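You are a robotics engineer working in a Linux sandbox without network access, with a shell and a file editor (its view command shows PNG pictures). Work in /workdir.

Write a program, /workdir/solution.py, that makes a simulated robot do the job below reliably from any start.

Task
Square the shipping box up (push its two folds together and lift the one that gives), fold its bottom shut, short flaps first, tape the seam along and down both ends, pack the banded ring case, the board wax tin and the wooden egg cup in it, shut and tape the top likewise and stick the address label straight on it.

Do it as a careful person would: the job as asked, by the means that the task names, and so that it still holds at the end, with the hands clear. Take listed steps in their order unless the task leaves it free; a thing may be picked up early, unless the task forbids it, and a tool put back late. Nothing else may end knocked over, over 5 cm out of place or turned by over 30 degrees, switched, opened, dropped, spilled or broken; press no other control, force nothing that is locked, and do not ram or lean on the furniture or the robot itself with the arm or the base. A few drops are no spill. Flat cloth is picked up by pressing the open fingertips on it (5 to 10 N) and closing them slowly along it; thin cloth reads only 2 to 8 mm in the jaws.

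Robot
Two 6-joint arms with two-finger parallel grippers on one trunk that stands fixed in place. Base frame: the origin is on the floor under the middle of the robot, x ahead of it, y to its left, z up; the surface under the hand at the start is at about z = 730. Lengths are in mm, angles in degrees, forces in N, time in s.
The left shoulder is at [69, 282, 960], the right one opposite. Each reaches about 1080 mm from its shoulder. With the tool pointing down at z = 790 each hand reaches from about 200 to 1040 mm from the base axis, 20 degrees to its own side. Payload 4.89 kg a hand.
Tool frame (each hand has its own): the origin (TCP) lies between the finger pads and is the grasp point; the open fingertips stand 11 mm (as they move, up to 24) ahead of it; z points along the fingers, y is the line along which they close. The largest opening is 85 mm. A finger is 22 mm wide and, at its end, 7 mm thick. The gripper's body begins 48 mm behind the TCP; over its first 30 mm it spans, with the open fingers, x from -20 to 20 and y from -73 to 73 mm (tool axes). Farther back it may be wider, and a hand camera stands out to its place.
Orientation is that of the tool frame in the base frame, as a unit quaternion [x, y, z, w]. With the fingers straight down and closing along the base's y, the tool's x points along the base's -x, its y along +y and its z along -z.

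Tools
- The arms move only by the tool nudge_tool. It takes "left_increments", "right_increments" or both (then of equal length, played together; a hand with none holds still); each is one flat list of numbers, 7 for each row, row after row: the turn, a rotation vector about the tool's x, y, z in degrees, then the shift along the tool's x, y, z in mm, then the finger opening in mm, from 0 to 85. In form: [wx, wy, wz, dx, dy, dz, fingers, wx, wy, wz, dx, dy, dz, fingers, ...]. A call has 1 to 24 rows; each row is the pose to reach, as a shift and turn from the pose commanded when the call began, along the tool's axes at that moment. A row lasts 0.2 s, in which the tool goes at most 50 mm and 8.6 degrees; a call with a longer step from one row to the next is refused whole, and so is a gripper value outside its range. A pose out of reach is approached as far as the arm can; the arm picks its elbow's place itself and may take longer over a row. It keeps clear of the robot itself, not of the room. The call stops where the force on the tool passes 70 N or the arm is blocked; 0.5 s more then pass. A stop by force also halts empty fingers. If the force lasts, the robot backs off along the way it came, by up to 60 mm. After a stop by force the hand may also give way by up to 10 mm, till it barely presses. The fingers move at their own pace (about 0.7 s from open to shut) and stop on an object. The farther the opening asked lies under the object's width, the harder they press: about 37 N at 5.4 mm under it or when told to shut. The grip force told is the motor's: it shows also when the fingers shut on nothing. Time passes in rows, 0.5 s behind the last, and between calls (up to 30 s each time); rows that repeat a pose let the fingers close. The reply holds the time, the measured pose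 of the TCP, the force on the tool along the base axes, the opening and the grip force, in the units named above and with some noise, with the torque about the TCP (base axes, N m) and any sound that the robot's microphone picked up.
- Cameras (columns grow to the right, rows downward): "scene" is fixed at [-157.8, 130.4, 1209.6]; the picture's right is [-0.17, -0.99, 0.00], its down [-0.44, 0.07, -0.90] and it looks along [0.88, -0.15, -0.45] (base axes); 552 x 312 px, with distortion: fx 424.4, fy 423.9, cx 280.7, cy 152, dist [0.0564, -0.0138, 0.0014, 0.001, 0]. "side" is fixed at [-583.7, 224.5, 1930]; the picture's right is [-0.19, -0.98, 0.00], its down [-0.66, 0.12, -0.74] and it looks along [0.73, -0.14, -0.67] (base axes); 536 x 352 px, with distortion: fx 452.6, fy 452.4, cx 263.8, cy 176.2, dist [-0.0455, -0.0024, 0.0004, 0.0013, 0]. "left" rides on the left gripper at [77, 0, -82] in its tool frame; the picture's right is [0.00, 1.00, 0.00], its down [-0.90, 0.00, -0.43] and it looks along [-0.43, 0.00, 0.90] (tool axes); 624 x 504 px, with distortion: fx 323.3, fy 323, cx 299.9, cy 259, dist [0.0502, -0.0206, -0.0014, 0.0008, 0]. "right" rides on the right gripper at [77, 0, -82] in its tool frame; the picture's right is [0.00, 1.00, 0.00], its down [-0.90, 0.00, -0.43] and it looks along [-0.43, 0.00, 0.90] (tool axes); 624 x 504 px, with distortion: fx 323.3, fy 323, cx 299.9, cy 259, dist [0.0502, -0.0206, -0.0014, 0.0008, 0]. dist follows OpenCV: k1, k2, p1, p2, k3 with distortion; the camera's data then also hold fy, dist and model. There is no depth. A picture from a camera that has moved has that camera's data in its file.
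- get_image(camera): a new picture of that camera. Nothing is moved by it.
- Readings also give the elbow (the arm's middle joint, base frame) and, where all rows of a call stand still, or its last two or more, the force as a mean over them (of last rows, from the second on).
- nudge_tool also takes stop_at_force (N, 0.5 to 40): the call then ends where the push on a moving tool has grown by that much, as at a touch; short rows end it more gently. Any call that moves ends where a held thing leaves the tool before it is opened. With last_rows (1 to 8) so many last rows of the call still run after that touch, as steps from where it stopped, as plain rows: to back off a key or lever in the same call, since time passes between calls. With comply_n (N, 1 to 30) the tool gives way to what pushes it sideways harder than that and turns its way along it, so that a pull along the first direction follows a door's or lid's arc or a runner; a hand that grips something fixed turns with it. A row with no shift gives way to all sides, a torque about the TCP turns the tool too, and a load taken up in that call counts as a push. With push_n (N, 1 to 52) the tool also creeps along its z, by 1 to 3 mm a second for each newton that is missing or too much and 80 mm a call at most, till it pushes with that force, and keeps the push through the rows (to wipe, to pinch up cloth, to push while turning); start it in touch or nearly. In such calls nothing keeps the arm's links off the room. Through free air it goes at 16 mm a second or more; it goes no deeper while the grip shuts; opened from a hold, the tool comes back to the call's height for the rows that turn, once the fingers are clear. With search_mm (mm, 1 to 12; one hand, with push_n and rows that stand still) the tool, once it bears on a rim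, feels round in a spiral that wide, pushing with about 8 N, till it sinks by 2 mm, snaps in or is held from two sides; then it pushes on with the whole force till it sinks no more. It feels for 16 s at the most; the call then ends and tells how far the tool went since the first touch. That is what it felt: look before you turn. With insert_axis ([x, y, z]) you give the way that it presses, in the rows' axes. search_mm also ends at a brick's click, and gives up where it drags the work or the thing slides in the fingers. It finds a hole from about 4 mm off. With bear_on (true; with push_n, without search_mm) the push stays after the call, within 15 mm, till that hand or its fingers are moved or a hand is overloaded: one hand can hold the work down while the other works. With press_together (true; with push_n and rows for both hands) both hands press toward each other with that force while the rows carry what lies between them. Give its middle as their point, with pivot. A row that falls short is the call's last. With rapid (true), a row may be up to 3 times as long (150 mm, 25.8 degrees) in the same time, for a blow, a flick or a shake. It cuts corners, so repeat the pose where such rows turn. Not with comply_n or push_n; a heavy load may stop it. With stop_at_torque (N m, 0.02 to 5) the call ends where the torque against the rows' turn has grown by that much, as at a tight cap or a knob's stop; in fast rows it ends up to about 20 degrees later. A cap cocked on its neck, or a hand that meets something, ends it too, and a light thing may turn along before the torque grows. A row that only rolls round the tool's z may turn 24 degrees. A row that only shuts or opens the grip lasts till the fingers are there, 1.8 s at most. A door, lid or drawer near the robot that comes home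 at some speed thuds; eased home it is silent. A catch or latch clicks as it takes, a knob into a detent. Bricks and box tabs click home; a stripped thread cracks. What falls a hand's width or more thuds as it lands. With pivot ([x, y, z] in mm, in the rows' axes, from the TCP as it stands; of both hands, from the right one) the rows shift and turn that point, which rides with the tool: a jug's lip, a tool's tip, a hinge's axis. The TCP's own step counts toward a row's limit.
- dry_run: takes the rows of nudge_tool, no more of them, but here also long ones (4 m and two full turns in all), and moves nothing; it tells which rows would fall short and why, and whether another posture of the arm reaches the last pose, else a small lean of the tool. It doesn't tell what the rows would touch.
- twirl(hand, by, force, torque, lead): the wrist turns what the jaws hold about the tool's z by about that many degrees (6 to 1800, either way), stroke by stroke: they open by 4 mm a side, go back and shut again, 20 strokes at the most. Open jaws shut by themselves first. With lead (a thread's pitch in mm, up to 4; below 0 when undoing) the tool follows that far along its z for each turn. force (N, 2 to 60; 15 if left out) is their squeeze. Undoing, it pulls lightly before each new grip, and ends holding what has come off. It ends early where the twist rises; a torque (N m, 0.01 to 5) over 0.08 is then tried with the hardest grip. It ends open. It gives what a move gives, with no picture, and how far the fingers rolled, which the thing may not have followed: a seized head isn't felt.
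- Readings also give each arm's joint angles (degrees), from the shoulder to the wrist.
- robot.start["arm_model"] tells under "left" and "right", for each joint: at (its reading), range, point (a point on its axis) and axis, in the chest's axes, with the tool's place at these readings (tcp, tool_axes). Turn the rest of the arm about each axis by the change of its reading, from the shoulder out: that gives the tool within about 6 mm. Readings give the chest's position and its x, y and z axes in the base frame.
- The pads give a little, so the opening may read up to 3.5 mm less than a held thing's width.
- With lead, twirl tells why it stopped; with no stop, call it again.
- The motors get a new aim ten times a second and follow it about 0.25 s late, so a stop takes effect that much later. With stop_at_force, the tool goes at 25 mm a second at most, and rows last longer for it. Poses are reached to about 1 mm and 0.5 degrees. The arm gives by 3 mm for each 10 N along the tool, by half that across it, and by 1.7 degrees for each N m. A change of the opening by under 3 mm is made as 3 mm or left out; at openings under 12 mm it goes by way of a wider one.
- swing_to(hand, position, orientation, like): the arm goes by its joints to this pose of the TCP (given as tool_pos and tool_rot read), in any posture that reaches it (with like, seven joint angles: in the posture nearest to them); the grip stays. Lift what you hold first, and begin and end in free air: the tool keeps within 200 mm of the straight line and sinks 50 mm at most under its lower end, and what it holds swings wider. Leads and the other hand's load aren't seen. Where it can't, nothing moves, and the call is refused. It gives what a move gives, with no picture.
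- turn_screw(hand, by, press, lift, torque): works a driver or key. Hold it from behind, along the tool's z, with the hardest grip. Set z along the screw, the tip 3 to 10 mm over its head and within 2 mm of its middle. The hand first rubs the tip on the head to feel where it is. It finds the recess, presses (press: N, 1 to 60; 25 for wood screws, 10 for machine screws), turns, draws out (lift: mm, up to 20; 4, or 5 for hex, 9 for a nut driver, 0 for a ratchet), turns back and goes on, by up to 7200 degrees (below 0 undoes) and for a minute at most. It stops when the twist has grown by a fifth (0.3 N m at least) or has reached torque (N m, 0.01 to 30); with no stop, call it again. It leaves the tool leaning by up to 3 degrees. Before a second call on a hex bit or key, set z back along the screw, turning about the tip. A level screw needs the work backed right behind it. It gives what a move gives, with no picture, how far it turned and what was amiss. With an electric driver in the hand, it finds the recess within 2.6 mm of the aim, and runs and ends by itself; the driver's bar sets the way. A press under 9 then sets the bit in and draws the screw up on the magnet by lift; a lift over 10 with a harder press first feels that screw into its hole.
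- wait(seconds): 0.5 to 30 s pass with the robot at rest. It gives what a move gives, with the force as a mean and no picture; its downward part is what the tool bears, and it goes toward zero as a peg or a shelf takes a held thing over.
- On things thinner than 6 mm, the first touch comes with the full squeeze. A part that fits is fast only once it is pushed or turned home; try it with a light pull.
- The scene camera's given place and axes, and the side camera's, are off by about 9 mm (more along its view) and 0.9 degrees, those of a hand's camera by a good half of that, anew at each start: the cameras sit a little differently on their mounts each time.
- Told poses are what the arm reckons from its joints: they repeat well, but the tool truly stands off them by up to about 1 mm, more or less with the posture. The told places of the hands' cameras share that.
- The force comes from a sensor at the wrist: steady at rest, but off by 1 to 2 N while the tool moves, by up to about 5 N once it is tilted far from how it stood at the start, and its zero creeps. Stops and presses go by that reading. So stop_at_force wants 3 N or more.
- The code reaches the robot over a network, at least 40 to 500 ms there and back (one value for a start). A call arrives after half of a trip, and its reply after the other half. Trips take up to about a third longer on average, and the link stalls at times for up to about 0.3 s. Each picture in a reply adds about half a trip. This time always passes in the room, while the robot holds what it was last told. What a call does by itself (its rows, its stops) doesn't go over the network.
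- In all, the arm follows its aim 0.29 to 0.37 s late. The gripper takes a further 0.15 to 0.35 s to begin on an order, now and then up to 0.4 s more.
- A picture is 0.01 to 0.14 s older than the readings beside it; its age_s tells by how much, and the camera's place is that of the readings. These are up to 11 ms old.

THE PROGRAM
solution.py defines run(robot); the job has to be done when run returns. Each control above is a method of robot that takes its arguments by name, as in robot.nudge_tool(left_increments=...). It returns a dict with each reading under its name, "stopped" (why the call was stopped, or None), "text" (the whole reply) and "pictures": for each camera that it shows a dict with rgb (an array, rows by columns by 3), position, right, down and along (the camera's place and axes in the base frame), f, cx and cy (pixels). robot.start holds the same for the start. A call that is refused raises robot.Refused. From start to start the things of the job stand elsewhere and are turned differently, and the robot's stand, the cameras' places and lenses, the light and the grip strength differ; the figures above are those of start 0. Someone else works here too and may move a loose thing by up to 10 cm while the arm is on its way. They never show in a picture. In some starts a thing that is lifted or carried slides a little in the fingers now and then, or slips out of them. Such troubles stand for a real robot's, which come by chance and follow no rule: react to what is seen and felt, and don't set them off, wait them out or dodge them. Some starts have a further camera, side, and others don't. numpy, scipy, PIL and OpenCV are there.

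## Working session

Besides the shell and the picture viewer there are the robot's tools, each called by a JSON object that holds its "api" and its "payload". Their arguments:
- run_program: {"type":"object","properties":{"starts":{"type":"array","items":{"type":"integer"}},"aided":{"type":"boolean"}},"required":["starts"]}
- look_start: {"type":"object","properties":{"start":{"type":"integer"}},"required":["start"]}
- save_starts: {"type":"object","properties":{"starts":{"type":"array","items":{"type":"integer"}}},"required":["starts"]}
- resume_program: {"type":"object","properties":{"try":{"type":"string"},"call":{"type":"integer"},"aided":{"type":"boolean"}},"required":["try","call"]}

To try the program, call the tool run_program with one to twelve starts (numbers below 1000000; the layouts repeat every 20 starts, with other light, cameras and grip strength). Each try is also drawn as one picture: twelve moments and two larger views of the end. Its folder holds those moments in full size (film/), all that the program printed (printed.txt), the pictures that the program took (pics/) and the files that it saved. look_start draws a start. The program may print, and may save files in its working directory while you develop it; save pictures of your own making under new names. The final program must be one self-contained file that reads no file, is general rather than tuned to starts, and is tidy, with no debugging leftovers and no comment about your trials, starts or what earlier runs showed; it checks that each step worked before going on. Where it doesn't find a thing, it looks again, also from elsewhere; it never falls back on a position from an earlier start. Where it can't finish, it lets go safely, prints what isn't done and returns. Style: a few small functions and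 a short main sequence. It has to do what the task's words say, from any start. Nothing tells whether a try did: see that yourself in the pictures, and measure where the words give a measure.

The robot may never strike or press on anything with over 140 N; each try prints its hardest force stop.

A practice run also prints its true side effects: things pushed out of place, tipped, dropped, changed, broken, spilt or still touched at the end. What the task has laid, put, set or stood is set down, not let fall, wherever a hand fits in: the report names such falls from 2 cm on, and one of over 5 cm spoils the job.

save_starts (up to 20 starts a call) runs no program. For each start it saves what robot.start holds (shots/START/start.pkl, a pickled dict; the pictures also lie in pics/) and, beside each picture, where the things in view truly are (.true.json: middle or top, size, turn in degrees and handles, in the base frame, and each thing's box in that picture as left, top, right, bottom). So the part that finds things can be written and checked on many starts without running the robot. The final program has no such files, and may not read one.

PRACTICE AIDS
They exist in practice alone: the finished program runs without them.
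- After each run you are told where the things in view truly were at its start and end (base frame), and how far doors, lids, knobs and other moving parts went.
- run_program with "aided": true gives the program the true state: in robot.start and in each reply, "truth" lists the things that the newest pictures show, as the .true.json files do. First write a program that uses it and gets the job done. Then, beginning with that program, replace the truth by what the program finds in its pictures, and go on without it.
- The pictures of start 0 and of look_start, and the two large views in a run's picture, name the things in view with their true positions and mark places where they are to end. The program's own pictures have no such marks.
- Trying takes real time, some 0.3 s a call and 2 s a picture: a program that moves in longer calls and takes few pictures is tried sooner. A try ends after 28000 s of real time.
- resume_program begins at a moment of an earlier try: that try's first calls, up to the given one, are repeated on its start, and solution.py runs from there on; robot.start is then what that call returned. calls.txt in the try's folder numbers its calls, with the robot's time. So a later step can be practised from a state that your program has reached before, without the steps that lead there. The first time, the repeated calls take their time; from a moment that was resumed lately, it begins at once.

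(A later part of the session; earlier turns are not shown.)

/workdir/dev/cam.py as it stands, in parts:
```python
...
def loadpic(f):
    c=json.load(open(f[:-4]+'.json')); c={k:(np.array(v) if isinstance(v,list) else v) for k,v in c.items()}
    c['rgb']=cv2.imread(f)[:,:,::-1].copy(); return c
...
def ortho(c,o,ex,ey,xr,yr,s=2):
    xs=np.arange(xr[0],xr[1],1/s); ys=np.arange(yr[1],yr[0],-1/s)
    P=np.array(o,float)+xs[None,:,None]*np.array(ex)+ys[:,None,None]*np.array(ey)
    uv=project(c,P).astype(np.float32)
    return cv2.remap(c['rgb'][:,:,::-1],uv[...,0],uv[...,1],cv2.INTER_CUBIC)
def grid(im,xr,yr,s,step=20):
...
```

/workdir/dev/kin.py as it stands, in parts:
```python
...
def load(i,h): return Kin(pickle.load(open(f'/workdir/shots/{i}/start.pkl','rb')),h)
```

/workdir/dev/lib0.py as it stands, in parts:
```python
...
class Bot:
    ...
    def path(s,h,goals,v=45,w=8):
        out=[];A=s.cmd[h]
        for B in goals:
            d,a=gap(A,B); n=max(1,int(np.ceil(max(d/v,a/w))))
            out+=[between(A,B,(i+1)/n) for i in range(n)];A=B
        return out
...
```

View /workdir/tmp/a.png

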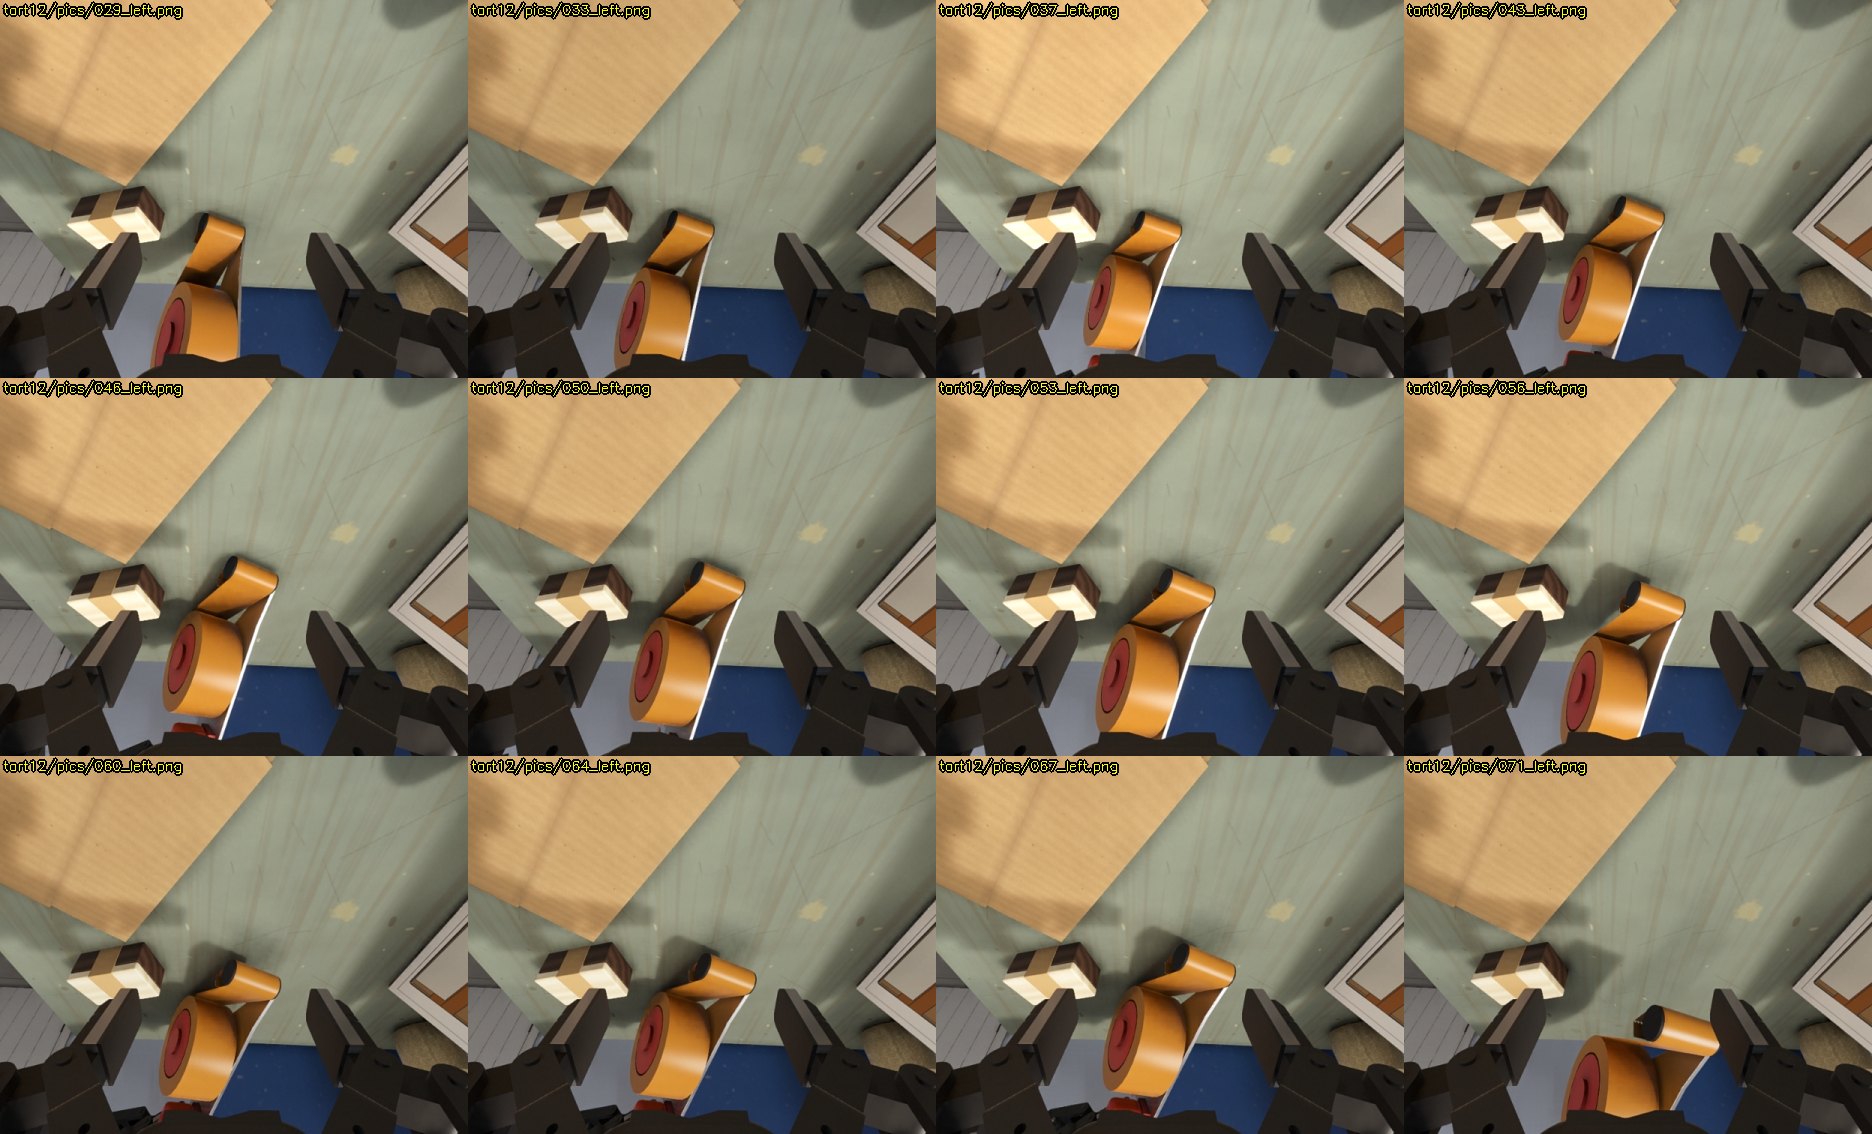

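```bash
cd /workdir && cat > dev/lay.py <<'E'
import sys; sys.path.insert(0,'/workdir/dev')
from cam import *
import glob
np.set_printoptions(precision=0,suppress=True)
E1=np.array([.7071,-.7071,0]);E2=np.array([.7071,.7071,0])
def things(i):
    d={}
    for f in glob.glob(f'/workdir/shots/{i}/pics/*.true.json'):
        for t in json.load(open(f))['things']: d[t['name']]=t
    return d
def roll(i):
    d=things(i)
    return np.array(d['wrapping paper roll']['centre'][:2]+[730.]) if 'wrapping paper roll' in d else np.array([796,399,730.])
if __name__=='__main__':
    out=[]
    for i in range(20):
        d=things(i); o=roll(i)
        s=f'{i} roll {o[:2]} '
        for n in ('shipping box','banded ring case','board wax tin','wooden egg cup','label feeder','red tape gun','packing leaflet'):
            if n in d:
                p=np.array(d[n]['centre'])-o
                if n=='shipping box': a=np.radians(d[n]['yaw']); p=p+65*np.array([np.cos(a),np.sin(a),0])
                s+=f" {n.split()[-1]} {p@E1:.0f},{p@E2:.0f},{d[n]['yaw']+45:.0f}"
        print(s)
    for i in (1,2,4,12,13,18):
        c=loadpic(f'/workdir/shots/{i}/pics/000_{"scene" if i!=18 else "right"}.png')
        out.append(grid(ortho(c,roll(i),E1,E2,(-150,850),(-600,150),0.62),(-150,850),(-600,150),0.62,100))
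    cv2.imwrite('/workdir/tmp/a.png',np.vstack([np.hstack(out[:3]),np.hstack(out[3:])]))
E
python3 dev/lay.py
```

```text
0 roll [725. 399.]  box 231,-385,22 case 520,-490,-87 tin 142,-210,68 cup -47,-469,-40 feeder 21,-144,5
1 roll [760. 435.]  box 356,-431,-17 case 581,-494,14 tin 64,-387,-109 cup -44,-470,-1 feeder 1,-244,12
2 roll [760. 293.]  box 309,-407,-36 case 513,-332,81 tin 104,-272,-85 cup 48,-457,-32 feeder 26,-151,-6
3 roll [796. 470.]  box 310,-385,0 case 537,-436,84 tin 98,-348,-45 cup -47,-467,31 feeder 35,-199,0 leaflet 320,-57,0
4 roll [760. 293.]  box 221,-423,-23 case 544,-505,211 tin 150,-187,-135 cup -45,-463,-84 feeder 9,-224,-13
5 roll [796. 329.]  box 290,-399,26 case 552,-462,49 tin 3,-484,104 cup -18,-372,214 feeder 10,-228,-4
6 roll [760. 435.]  box 310,-385,0 case 524,-501,142 tin 59,-319,1 cup 60,-418,90 feeder 35,-199,0 leaflet 320,-56,0
7 roll [796. 399.]  box 223,-397,-15 case 598,-491,-26 tin -23,-424,129 cup -52,-311,174 feeder 12,-175,23
8 roll [760. 435.]  box 235,-387,196 case 615,-498,158 tin -40,-474,-25 cup -56,-377,201 feeder 35,-199,0 leaflet 320,-56,0
9 roll [725. 399.]  box 294,-294,27 case 431,-441,40 tin 73,-442,-61 cup 45,-344,222 feeder -11,-185,-1
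10 roll [866. 399.]  box 353,-397,-21 case 538,-494,207 tin 122,-348,2 cup 19,-460,195 feeder 9,-230,0
11 roll [725. 329.]  box 328,-404,-1 case 539,-410,72 tin 75,-451,170 cup -7,-427,125 feeder 44,-296,-6 gun 586,-276,100
12 roll [725. 399.]  box 253,-398,-37 case 490,-416,110 tin 0,-362,123 cup 265,-180,72 feeder 13,-221,-10 gun 574,-291,96 leaflet 291,-19,5
13 roll [690. 364.]  box 344,-417,-14 case 380,-245,80 tin 35,-458,-78 cup 54,-312,-103 feeder 27,-156,2 leaflet 318,-27,3
14 roll [796. 399.]  box 309,-385,0 case 525,-495,-1 tin 103,-364,153 cup -40,-317,140 feeder 35,-199,0
15 roll [689. 293.]  box 236,-402,27 case 477,-411,123 tin 9,-467,62 cup 223,-199,-35 feeder 25,-194,-1 gun 571,-341,112
16 roll [831. 364.]  box 350,-362,35 case 590,-486,161 tin 73,-310,204 cup -7,-403,-85 feeder 4,-183,7
17 roll [725. 399.]  box 354,-389,-12 case 565,-446,76 tin 5,-398,-96 cup 148,-237,163 feeder 26,-168,-3 leaflet 322,-45,0
18 roll [725. 399.]  box 303,-323,86 case 465,-338,82 tin 44,-494,82 cup 85,-407,-128 feeder 59,-252,3 gun 567,-339,103
19 roll [760. 435.]  box 243,-403,-4 case 526,-488,202 tin -8,-431,70 cup 195,-238,-104 feeder 16,-189,3
```

View /workdir/tmp/a.png

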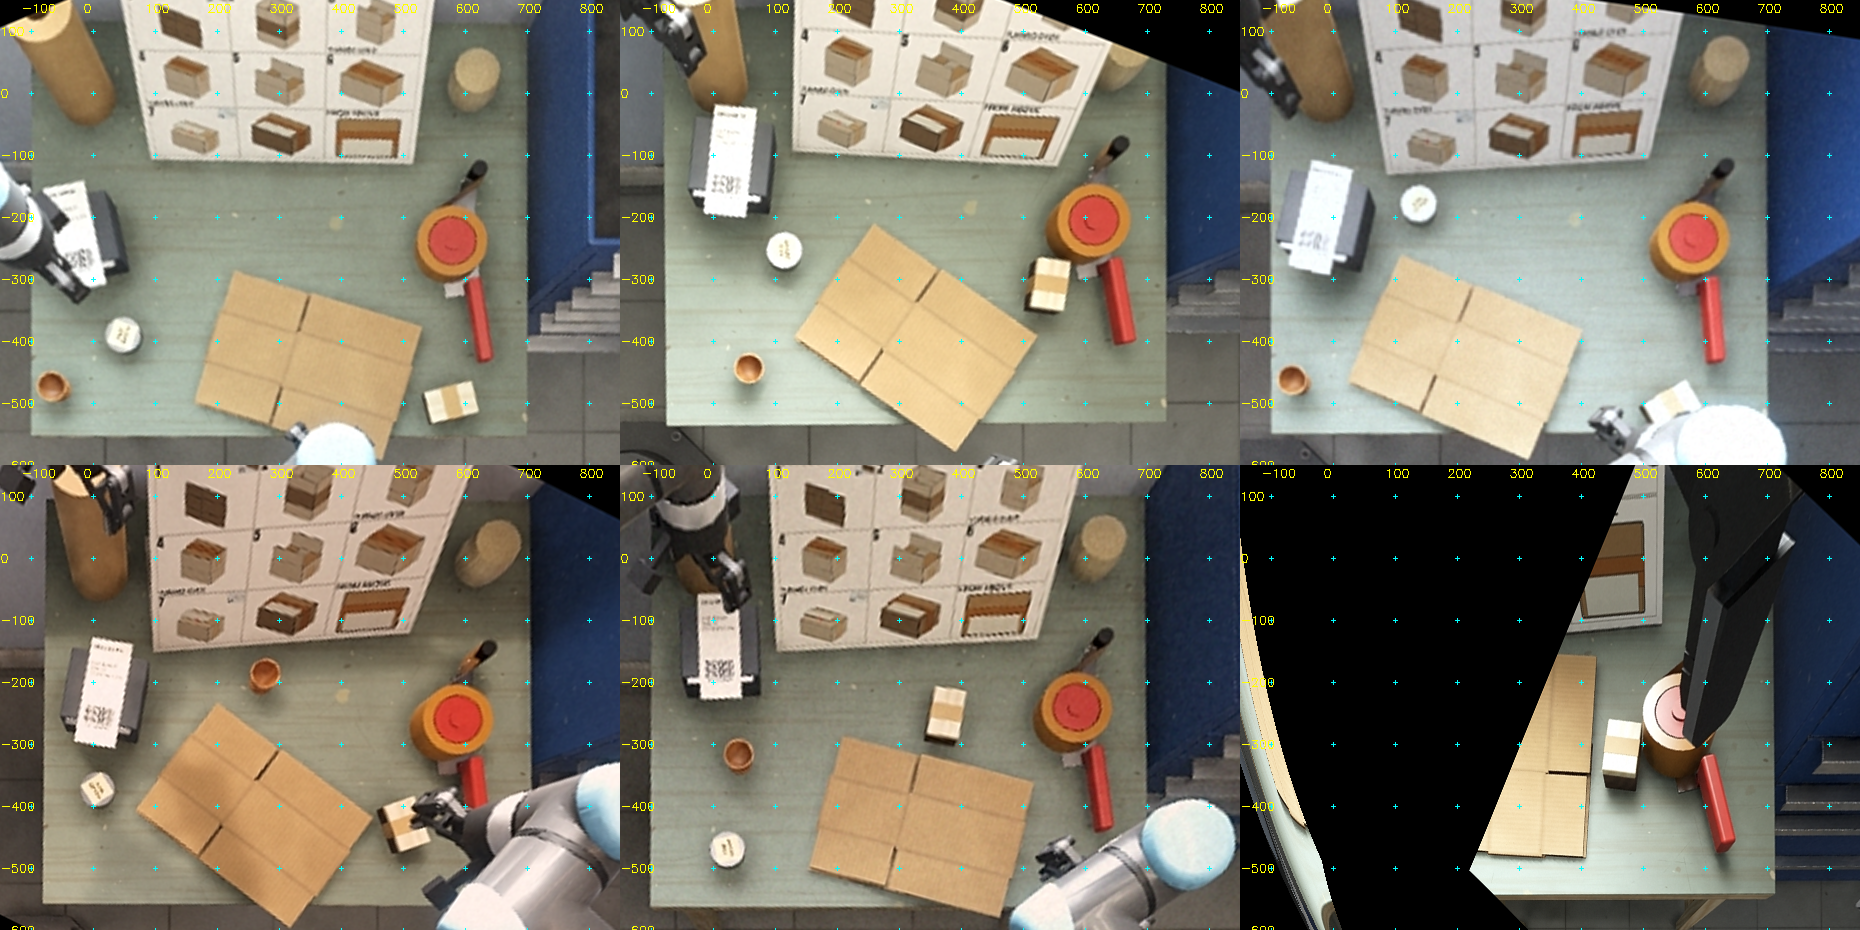

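```bash
cd /workdir && ls && ls dev runs && cat dev/lib0.py
```

```text
dev
pics
runs
shots
solution.py
start0
tmp
dev:
cam.py
e1.py
e2.py
e3.py
e4.py
e5.py
kin.py
lay.py
lib0.py
mont.py

runs:
002_start12
003_start12
004_start7
005_start7
006_start7
007_start7
008_start7
009_start12
010_start12
011_start12
import numpy as np, cv2, json, pickle
from scipy.spatial.transform import Rotation as Rot
np.set_printoptions(precision=1, suppress=True, linewidth=200)
def unit(v):
    v=np.asarray(v,float); return v/np.linalg.norm(v)
def pose(p,R):
    T=np.eye(4); T[:3,:3]=R; T[:3,3]=p; return T
def frame(z,x=None,y=None):
    z=unit(z)
    if x is not None:
        y=unit(np.cross(z,x)); x=np.cross(y,z)
    else:
        x=unit(np.cross(y,z)); y=np.cross(z,x)
    return np.column_stack([x,y,z])
def rz(a): return Rot.from_euler('z',a,degrees=True).as_matrix()
def between(A,B,s):
    r=Rot.from_matrix(A[:3,:3].T@B[:3,:3]).as_rotvec()
    return pose(A[:3,3]+s*(B[:3,3]-A[:3,3]),A[:3,:3]@Rot.from_rotvec(r*s).as_matrix())
def gap(A,B):
    return np.linalg.norm(A[:3,3]-B[:3,3]), np.degrees(Rot.from_matrix(A[:3,:3].T@B[:3,:3]).magnitude())
class Bot:
    def __init__(s,robot):
        s.r=robot; s.last=robot.start
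        s.cmd={h:s.meas(h) for h in('left','right')}
        s.grip={h:min(85,s.last[h+'_gripper_width']) for h in('left','right')}
    def meas(s,h):
        return pose(s.last[h+'_tool_pos'],Rot.from_quat(s.last[h+'_tool_rot']).as_matrix())
    def path(s,h,goals,v=45,w=8):
        out=[];A=s.cmd[h]
        for B in goals:
            d,a=gap(A,B); n=max(1,int(np.ceil(max(d/v,a/w))))
            out+=[between(A,B,(i+1)/n) for i in range(n)];A=B
        return out
    def rows(s,h,P,g):
        inv=np.linalg.inv(s.cmd[h]);o=[]
        for T in P:
            D=inv@T
            o+=list(Rot.from_matrix(D[:3,:3]).as_rotvec(degrees=True))+list(D[:3,3])+[g]
        return [float(x) for x in o]
    def play(s,paths,**kw):
        n=max(len(p) for p in paths.values())
        paths={h:p+[p[-1]]*(n-len(p)) for h,p in paths.items()}
        for i in range(0,n,24):
            a={h+'_increments':s.rows(h,p[i:i+24],s.grip[h]) for h,p in paths.items()}
            s.last=s.r.nudge_tool(**a,**kw)
            for h,p in paths.items():
                s.cmd[h]=p[i:i+24][-1]
                if s.last['stopped'] or gap(s.cmd[h],s.meas(h))[0]>25:
                    print('stopped',h,str(s.last['stopped'])[:70],np.array(gap(s.cmd[h],s.meas(h)))); s.cmd[h]=s.meas(h)
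            if 'sound' in s.last['text']: print('SOUND',[l for l in s.last['text'].splitlines() if 'sound' in l])
            if s.last['stopped']: break
        return s.last
    def go(s,h,*goals,v=45,w=8,grip=None,**kw):
        if grip is not None: s.grip[h]=grip
        return s.play({h:s.path(h,goals,v,w)},**kw)
CAM=pose([77,0,-82],np.array([[0,1,0],[-.9027,0,-.4302],[-.4302,0,.9027]]).T)
def viewpose(eye,target,down):
    z=unit(np.array(target,float)-eye); x=unit(np.cross(down,z)); y=np.cross(z,x)
    return pose(eye,np.column_stack([x,y,z]))@np.linalg.inv(CAM)
def truth(rep):
    return {t['name']:t for t in (rep['truth']['things'] if isinstance(rep['truth'],dict) else rep['truth'])}
def tipz(g): return np.sqrt(57.5**2-(g/2-5.5)**2)-33
def tip(p,R,g=0): return pose(np.asarray(p,float)-R[:,2]*tipz(g),R)
def parts(robot,cam='scene'):
    t=truth(robot.get_image(camera=cam))
    s=' '.join(f"{''.join(w[0] for w in n.split()[2:])}={v['now']:.0f}" for n,v in sorted(t.items()) if 'now' in v)
    b=t.get('shipping box')
    print('   TRUTH',s,(b['centre'],b['yaw'],b['tilt']) if b else '')
    return t
def F(b,h): return np.array(b.last.get(h+'_mean force',b.last[h+'_wrist_force']))
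def parts(robot,cam='scene'):
    t=truth(robot.get_image(camera=cam))
    s=' '.join(f"{''.join(w[0] for w in n.split()[2:])}={v['now']:.1f}" for n,v in sorted(t.items()) if 'now' in v and (abs(v['now'])>0.5))
    b=t.get('shipping box')
    print('   T',s,(b['centre'],b['yaw'],b['tilt']) if b else '')
    return t

def ry(a): return Rot.from_euler('y',a,degrees=True).as_matrix()
def rx(a): return Rot.from_euler('x',a,degrees=True).as_matrix()
LIM=np.array([[-170,170],[-95,112],[2,164],[-66,273],[-170,170],[-175,175]],float)
MIR=np.diag([1.,-1,1,1])
def ik(h,T):
    if h=='left': T=MIR@T@MIR
    W=T[:3,3]-242*T[:3,2]-[60,-420,960]
    q1=np.degrees(np.arctan2(W[1],W[0])-np.arcsin(134/np.hypot(*W[:2])))
    A=rz(-q1); W=A@W; R=A@T[:3,:3]; z=R[:,2]
    q5=np.degrees(np.arccos(np.clip(z[1],-1,1)))
    a=unit(np.cross([0,1,0],z)); C=W+100*a
    c=(C[0]**2+C[2]**2-425**2-392**2)/(2*425*392)
    q3=np.arccos(np.clip(c,-1,1)); q2=np.arctan2(C[0],C[2])-np.arctan2(392*np.sin(q3),425+392*np.cos(q3))
    q4=np.degrees(q2+q3+np.arctan2(-a[2],-a[0])); q4=(q4+66)%360-66
    q6=np.degrees(np.arctan2(R[:,0]@np.cross(z,a),R[:,0]@a))
    return np.array([q1,np.degrees(q2),np.degrees(q3),q4,q5,q6])
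def fk(h,q):
    A=rz(q[0]); s=np.array([60,-420,960.]); e=s+A@ry(q[1])@[0,0,425]; w=e+A@ry(q[1]+q[2])@[0,0,392]
    B=A@ry(q[1]+q[2]-q[3]); w2=w+A@[0,134,0]; w3=w2+B@[100,0,0]
    R=B@rx(90-q[4])@rz(-q[5])@np.diag([-1.,1,-1]); T=pose(w3+242*R[:,2],R)
    pts=np.array([s,e,w,w2,w3])
    return (MIR@T@MIR,pts*[1,-1,1]) if h=='left' else (T,pts)
def jpath(h,A,B,v=45,w=8):
    qa,qb=ik(h,A),ik(h,B); n=2
    while True:
        P=[A]+[pose(A[:3,3]+(B[:3,3]-A[:3,3])*i/n,fk(h,qa+(qb-qa)*i/n)[0][:3,:3]) for i in range(1,n)]+[B]
        if all(g[0]<=v and g[1]<=w for g in (gap(a,c) for a,c in zip(P,P[1:]))): return P[1:]
        n+=1
def _path(s,h,goals,v=45,w=8):
    out=[];A=s.cmd[h]
    for B in goals:
        d,a=gap(A,B); n=max(1,int(np.ceil(max(d/v,a/w))))
        out+=jpath(h,A,B,v,w) if a>40 else [between(A,B,(i+1)/n) for i in range(n)];A=B
    return out
Bot.path=_path
```

```bash
cd /workdir && cat dev/e3.py dev/e4.py dev/e5.py; cat dev/lay.py dev/cam.py dev/mont.py
```

```text
def run(robot):
    b=Bot(robot)
    t=truth(robot.start)['shipping box']
    Rb=rz(t['yaw']); o=np.array(t['centre'][:2]+[730.])
    P=lambda x,y,z: o+Rb@[x,y,z]
    V=lambda x,y,z: Rb@np.array([x,y,z],float)
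    RL=frame(V(0,0,-1),x=V(-1,0,0)); RR=frame(V(0,0,-1),x=V(1,0,0))
    b.grip={'left':40,'right':40}
    b.play({'left':b.path('left',[tip(P(-109,0,150),RL,40),tip(P(-109,0,2),RL,40)],30),'right':b.path('right',[tip(P(245,0,150),RR,40),tip(P(245,0,2.5),RR,40)],30)})
    def rep(a):
        b.last=robot.wait(seconds=0.5)
        print(a,F(b,'left')@Rb,F(b,'right')@Rb,(b.meas('left')[:3,3]-o)@Rb,(b.meas('right')[:3,3]-o)@Rb,end=''); return parts(robot)
    x0=232
    b.play({'left':b.path('left',[tip(P(-99,0,2),RL,40)],4),'right':b.path('right',[tip(P(x0-12,0,2.5),RR,40)],4)}); rep(0)
    for a,over in [(4,20),(7,14),(12,8),(20,4),(30,2)]:
        A=np.radians(a)
        b.play({'left':b.path('left',[tip(P(-109+over/2,0,2),RL,40)],4),'right':b.path('right',[tip(P(x0-130+130*np.cos(A)-over/2,0,130*np.sin(A)-3-a*0.2),RR,40)],4)}); rep(a)
    s,c=np.sin(np.radians(22)),np.cos(np.radians(22))
    RL2=frame(V(s,0,-c),x=V(-1,0,0))
    b.go('left',tip(P(-108,0,6),RL2,40))
    for a in [45,60,75,90,100,110]:
        A=np.radians(a)
        b.go('right',tip(P(x0-130+130*np.cos(A),0,130*np.sin(A)-15),RR,40),v=8); rep(a)
    b.go('right',tip(P(130,0,120),RR,40),v=8); rep('off')
    b.go('right',tip(P(250,0,100),RR,40),v=8); rep('off')
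    robot.wait(seconds=5); parts(robot)
    robot.wait(seconds=20); parts(robot)
def run(robot):
    b=Bot(robot)
    Rb=rz(-60); o=np.array([640,18,730.])
    P=lambda x,y,z: o+Rb@[x,y,z]
    V=lambda x,y,z: Rb@np.array([x,y,z],float)
    def rep(a):
        b.last=robot.wait(seconds=0.5)
        print(a,F(b,'left')@Rb,F(b,'right')@Rb,end=''); return parts(robot)
    RR=frame(V(0,0,-1),x=V(1,0,0))
    RL=frame(V(0,.866,-.5),x=V(0,0,1))
    b.go('left',pose(b.cmd['left'][:3,3]+V(-10,0,220),b.cmd['left'][:3,:3]))
    b.go('left',tip(P(-40,-170,200),RL),tip(P(-40,-150,40),RL),tip(P(-40,-98,25),RL),grip=0,v=30)
    b.go('left',tip(P(-40,-98,0),RL),v=2,stop_at_force=5); rep('pin'); print(b.last['left_joint angles'])
    b.go('left',pose(b.cmd['left'][:3,3]+[0,0,-1],RL)); rep('pin')
    def at(a):
        A=np.radians(a); return tip(P(95+130*np.cos(A)+15,0,130*np.sin(A)-10),RR,40)
    def at2(a):
        A=np.radians(a); return tip(P(95+120*np.cos(A)+11+3*np.sin(A),0,120*np.sin(A)+3-3*np.cos(A)),RR,40)
    for top in (100,115,130,145):
        b.go('right',*[(at(a) if a<100 else at2(a)) for a in range(55,top+1,5)],v=15); rep(top)
        b.go('right',*[(at(a) if a<100 else at2(a)) for a in range(top,49,-5)],v=15); rep('off')
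def run(robot):
    b=Bot(robot)
    T=truth(robot.start); g=T['red tape gun']
    G=pose(g['centre'],rz(g['yaw']))
    ph=np.radians(44)
    grip=pose([-50,-19.5,3],frame([np.sin(ph),0,-np.cos(ph)],x=[0,0,1]))   # tool in gun frame
    ph=np.radians(46)
    grip2=pose([-50,-19.5,3],frame([np.sin(ph),0,-np.cos(ph)],x=[0,0,1]))   # tool in gun frame
    nose=pose([141.5,-50.5,0],np.eye(3))
    hold=np.linalg.inv(nose)@grip2
    up=pose([0,0,150],np.eye(3))
    b.go('right',up@G@grip,grip=50); print(b.last['right_joint angles'])
    b.go('right',G@grip,v=20)
    b.go('right',G@grip,grip=0)
    b.go('right',up@G@grip,v=20); print(truth(robot.get_image(camera='scene')).get('red tape gun'))
    Rb=rz(110); o=np.array([860,-150,730])
    def gun(x,z,lean):
        R=np.column_stack([[0,0,-1],[-1,0,0],[0,1,0]])
        return pose(o+Rb@[x,0,z+12],Rb@ry(lean)@R)@hold
    b.go('right',gun(-70,120,0),v=25,w=6); print(b.last['right_joint angles']); print(truth(robot.get_image(camera='scene')).get('red tape gun'))
    V=viewpose(np.array([690,-20,900.]),o+Rb@[-20,0,-40],[0,0,1])
    b.go('left',pose([V[0,3],V[1,3],1000],V[:3,:3]),V)
    def rep(a,pic=True):
        b.last=robot.wait(seconds=0.5)
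        print(a,'R',F(b,'right')@Rb-f0,np.array(b.last['right_ft_torque'])@Rb*1000-t0,'nose',((b.meas('right')@np.linalg.inv(hold))[:3,3]-o)@Rb,b.last['right_gripper_width'],[k for k in b.last if k not in k0])
        if pic: robot.get_image(camera='left')
    b.go('right',gun(-70,10,0),v=20); b.last=robot.wait(seconds=0.5); f0=F(b,'right')@Rb; t0=np.array(b.last['right_ft_torque'])@Rb*1000; k0=set(b.last)
    for z in (2,0,-2,-4):
        b.go('right',gun(-70,z,0)); rep(z,False)
    for x in (-60,-30):
        b.go('right',gun(x,-4,0),v=5); rep(x,x>-40)
    for l in (-20,-35):
        b.go('right',gun(-30,-4,l),v=5,w=4); rep(('lean',l))
    for x in (-20,0,30):
        b.go('right',gun(x,-4,-35),v=5); rep(x,x>-10)
    for z in (5,15,30):
        b.go('right',gun(30,z,-35),v=5); rep(('up',z))
    for l in (-50,):
        b.go('right',gun(30,30,l),v=5,w=4); rep(('lean',l))
    for x in (40,55):
        b.go('right',gun(x,30,-50),v=5,w=4); rep(('pull',x))
    b.go('right',gun(55,90,-50),v=10,w=4); rep('away')
    print(list(truth(robot.get_image(camera='scene'))))
import sys; sys.path.insert(0,'/workdir/dev')
from cam import *
import glob
np.set_printoptions(precision=0,suppress=True)
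E1=np.array([.7071,-.7071,0]);E2=np.array([.7071,.7071,0])
def things(i):
    d={}
    for f in glob.glob(f'/workdir/shots/{i}/pics/*.true.json'):
        for t in json.load(open(f))['things']: d[t['name']]=t
    return d
def roll(i):
    d=things(i)
    return np.array(d['wrapping paper roll']['centre'][:2]+[730.]) if 'wrapping paper roll' in d else np.array([796,399,730.])
if __name__=='__main__':
    out=[]
    for i in range(20):
        d=things(i); o=roll(i)
        s=f'{i} roll {o[:2]} '
        for n in ('shipping box','banded ring case','board wax tin','wooden egg cup','label feeder','red tape gun','packing leaflet'):
            if n in d:
                p=np.array(d[n]['centre'])-o
                if n=='shipping box': a=np.radians(d[n]['yaw']); p=p+65*np.array([np.cos(a),np.sin(a),0])
                s+=f" {n.split()[-1]} {p@E1:.0f},{p@E2:.0f},{d[n]['yaw']+45:.0f}"
        print(s)
    for i in (1,2,4,12,13,18):
        c=loadpic(f'/workdir/shots/{i}/pics/000_{"scene" if i!=18 else "right"}.png')
        out.append(grid(ortho(c,roll(i),E1,E2,(-150,850),(-600,150),0.62),(-150,850),(-600,150),0.62,100))
    cv2.imwrite('/workdir/tmp/a.png',np.vstack([np.hstack(out[:3]),np.hstack(out[3:])]))
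import numpy as np, cv2, json
def loadpic(f):
    c=json.load(open(f[:-4]+'.json')); c={k:(np.array(v) if isinstance(v,list) else v) for k,v in c.items()}
    c['rgb']=cv2.imread(f)[:,:,::-1].copy(); return c
def project(c,P):
    P=np.asarray(P,float); d=P-c['position']; z=d@c['along']; x=d@c['right']/z; y=d@c['down']/z
    k1,k2,p1,p2,k3=c['dist']; r=x*x+y*y; s=1+r*(k1+r*(k2+r*k3))
    return np.stack([c['cx']+c['f']*(x*s+2*p1*x*y+p2*(r+2*x*x)),c['cy']+c['fy']*(y*s+p1*(r+2*y*y)+2*p2*x*y)],-1)
def ortho(c,o,ex,ey,xr,yr,s=2):
    xs=np.arange(xr[0],xr[1],1/s); ys=np.arange(yr[1],yr[0],-1/s)
    P=np.array(o,float)+xs[None,:,None]*np.array(ex)+ys[:,None,None]*np.array(ey)
    uv=project(c,P).astype(np.float32)
    return cv2.remap(c['rgb'][:,:,::-1],uv[...,0],uv[...,1],cv2.INTER_CUBIC)
def grid(im,xr,yr,s,step=20):
    im=im.copy()
    for x in range(int(np.ceil(xr[0]/step))*step,xr[1],step):
        for y in range(int(np.ceil(yr[0]/step))*step,yr[1],step):
            cv2.drawMarker(im,(int((x-xr[0])*s),int((yr[1]-y)*s)),(255,255,0),0,5,1)
        cv2.putText(im,str(x),(int((x-xr[0])*s)-10,12),0,0.4,(0,255,255),1)
    for y in range(int(np.ceil(yr[0]/step))*step,yr[1],step): cv2.putText(im,str(y),(0,int((yr[1]-y)*s)+4),0,0.4,(0,255,255),1)
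    return im
import sys, cv2, numpy as np
def mont(files, out, cols, scale=1.0, labels=None):
    ims=[cv2.imread(f) if isinstance(f,str) else f for f in files]
    ims=[cv2.resize(i,None,fx=scale,fy=scale,interpolation=cv2.INTER_CUBIC if scale>1 else cv2.INTER_AREA) for i in ims]
    h=max(i.shape[0] for i in ims); w=max(i.shape[1] for i in ims)
    rows=(len(ims)+cols-1)//cols
    M=np.zeros((rows*h,cols*w,3),np.uint8)
    for k,i in enumerate(ims):
        r,c=divmod(k,cols)
        M[r*h:r*h+i.shape[0],c*w:c*w+i.shape[1]]=i
        t=labels[k] if labels else (files[k][-24:] if isinstance(files[k],str) else str(k))
        cv2.putText(M,t,(c*w+3,r*h+14),0,0.45,(0,0,0),3);cv2.putText(M,t,(c*w+3,r*h+14),0,0.45,(0,255,255),1)
    cv2.imwrite(out,M)
if __name__=='__main__':
    mont(sys.argv[4:],sys.argv[1],int(sys.argv[2]),float(sys.argv[3]))
```

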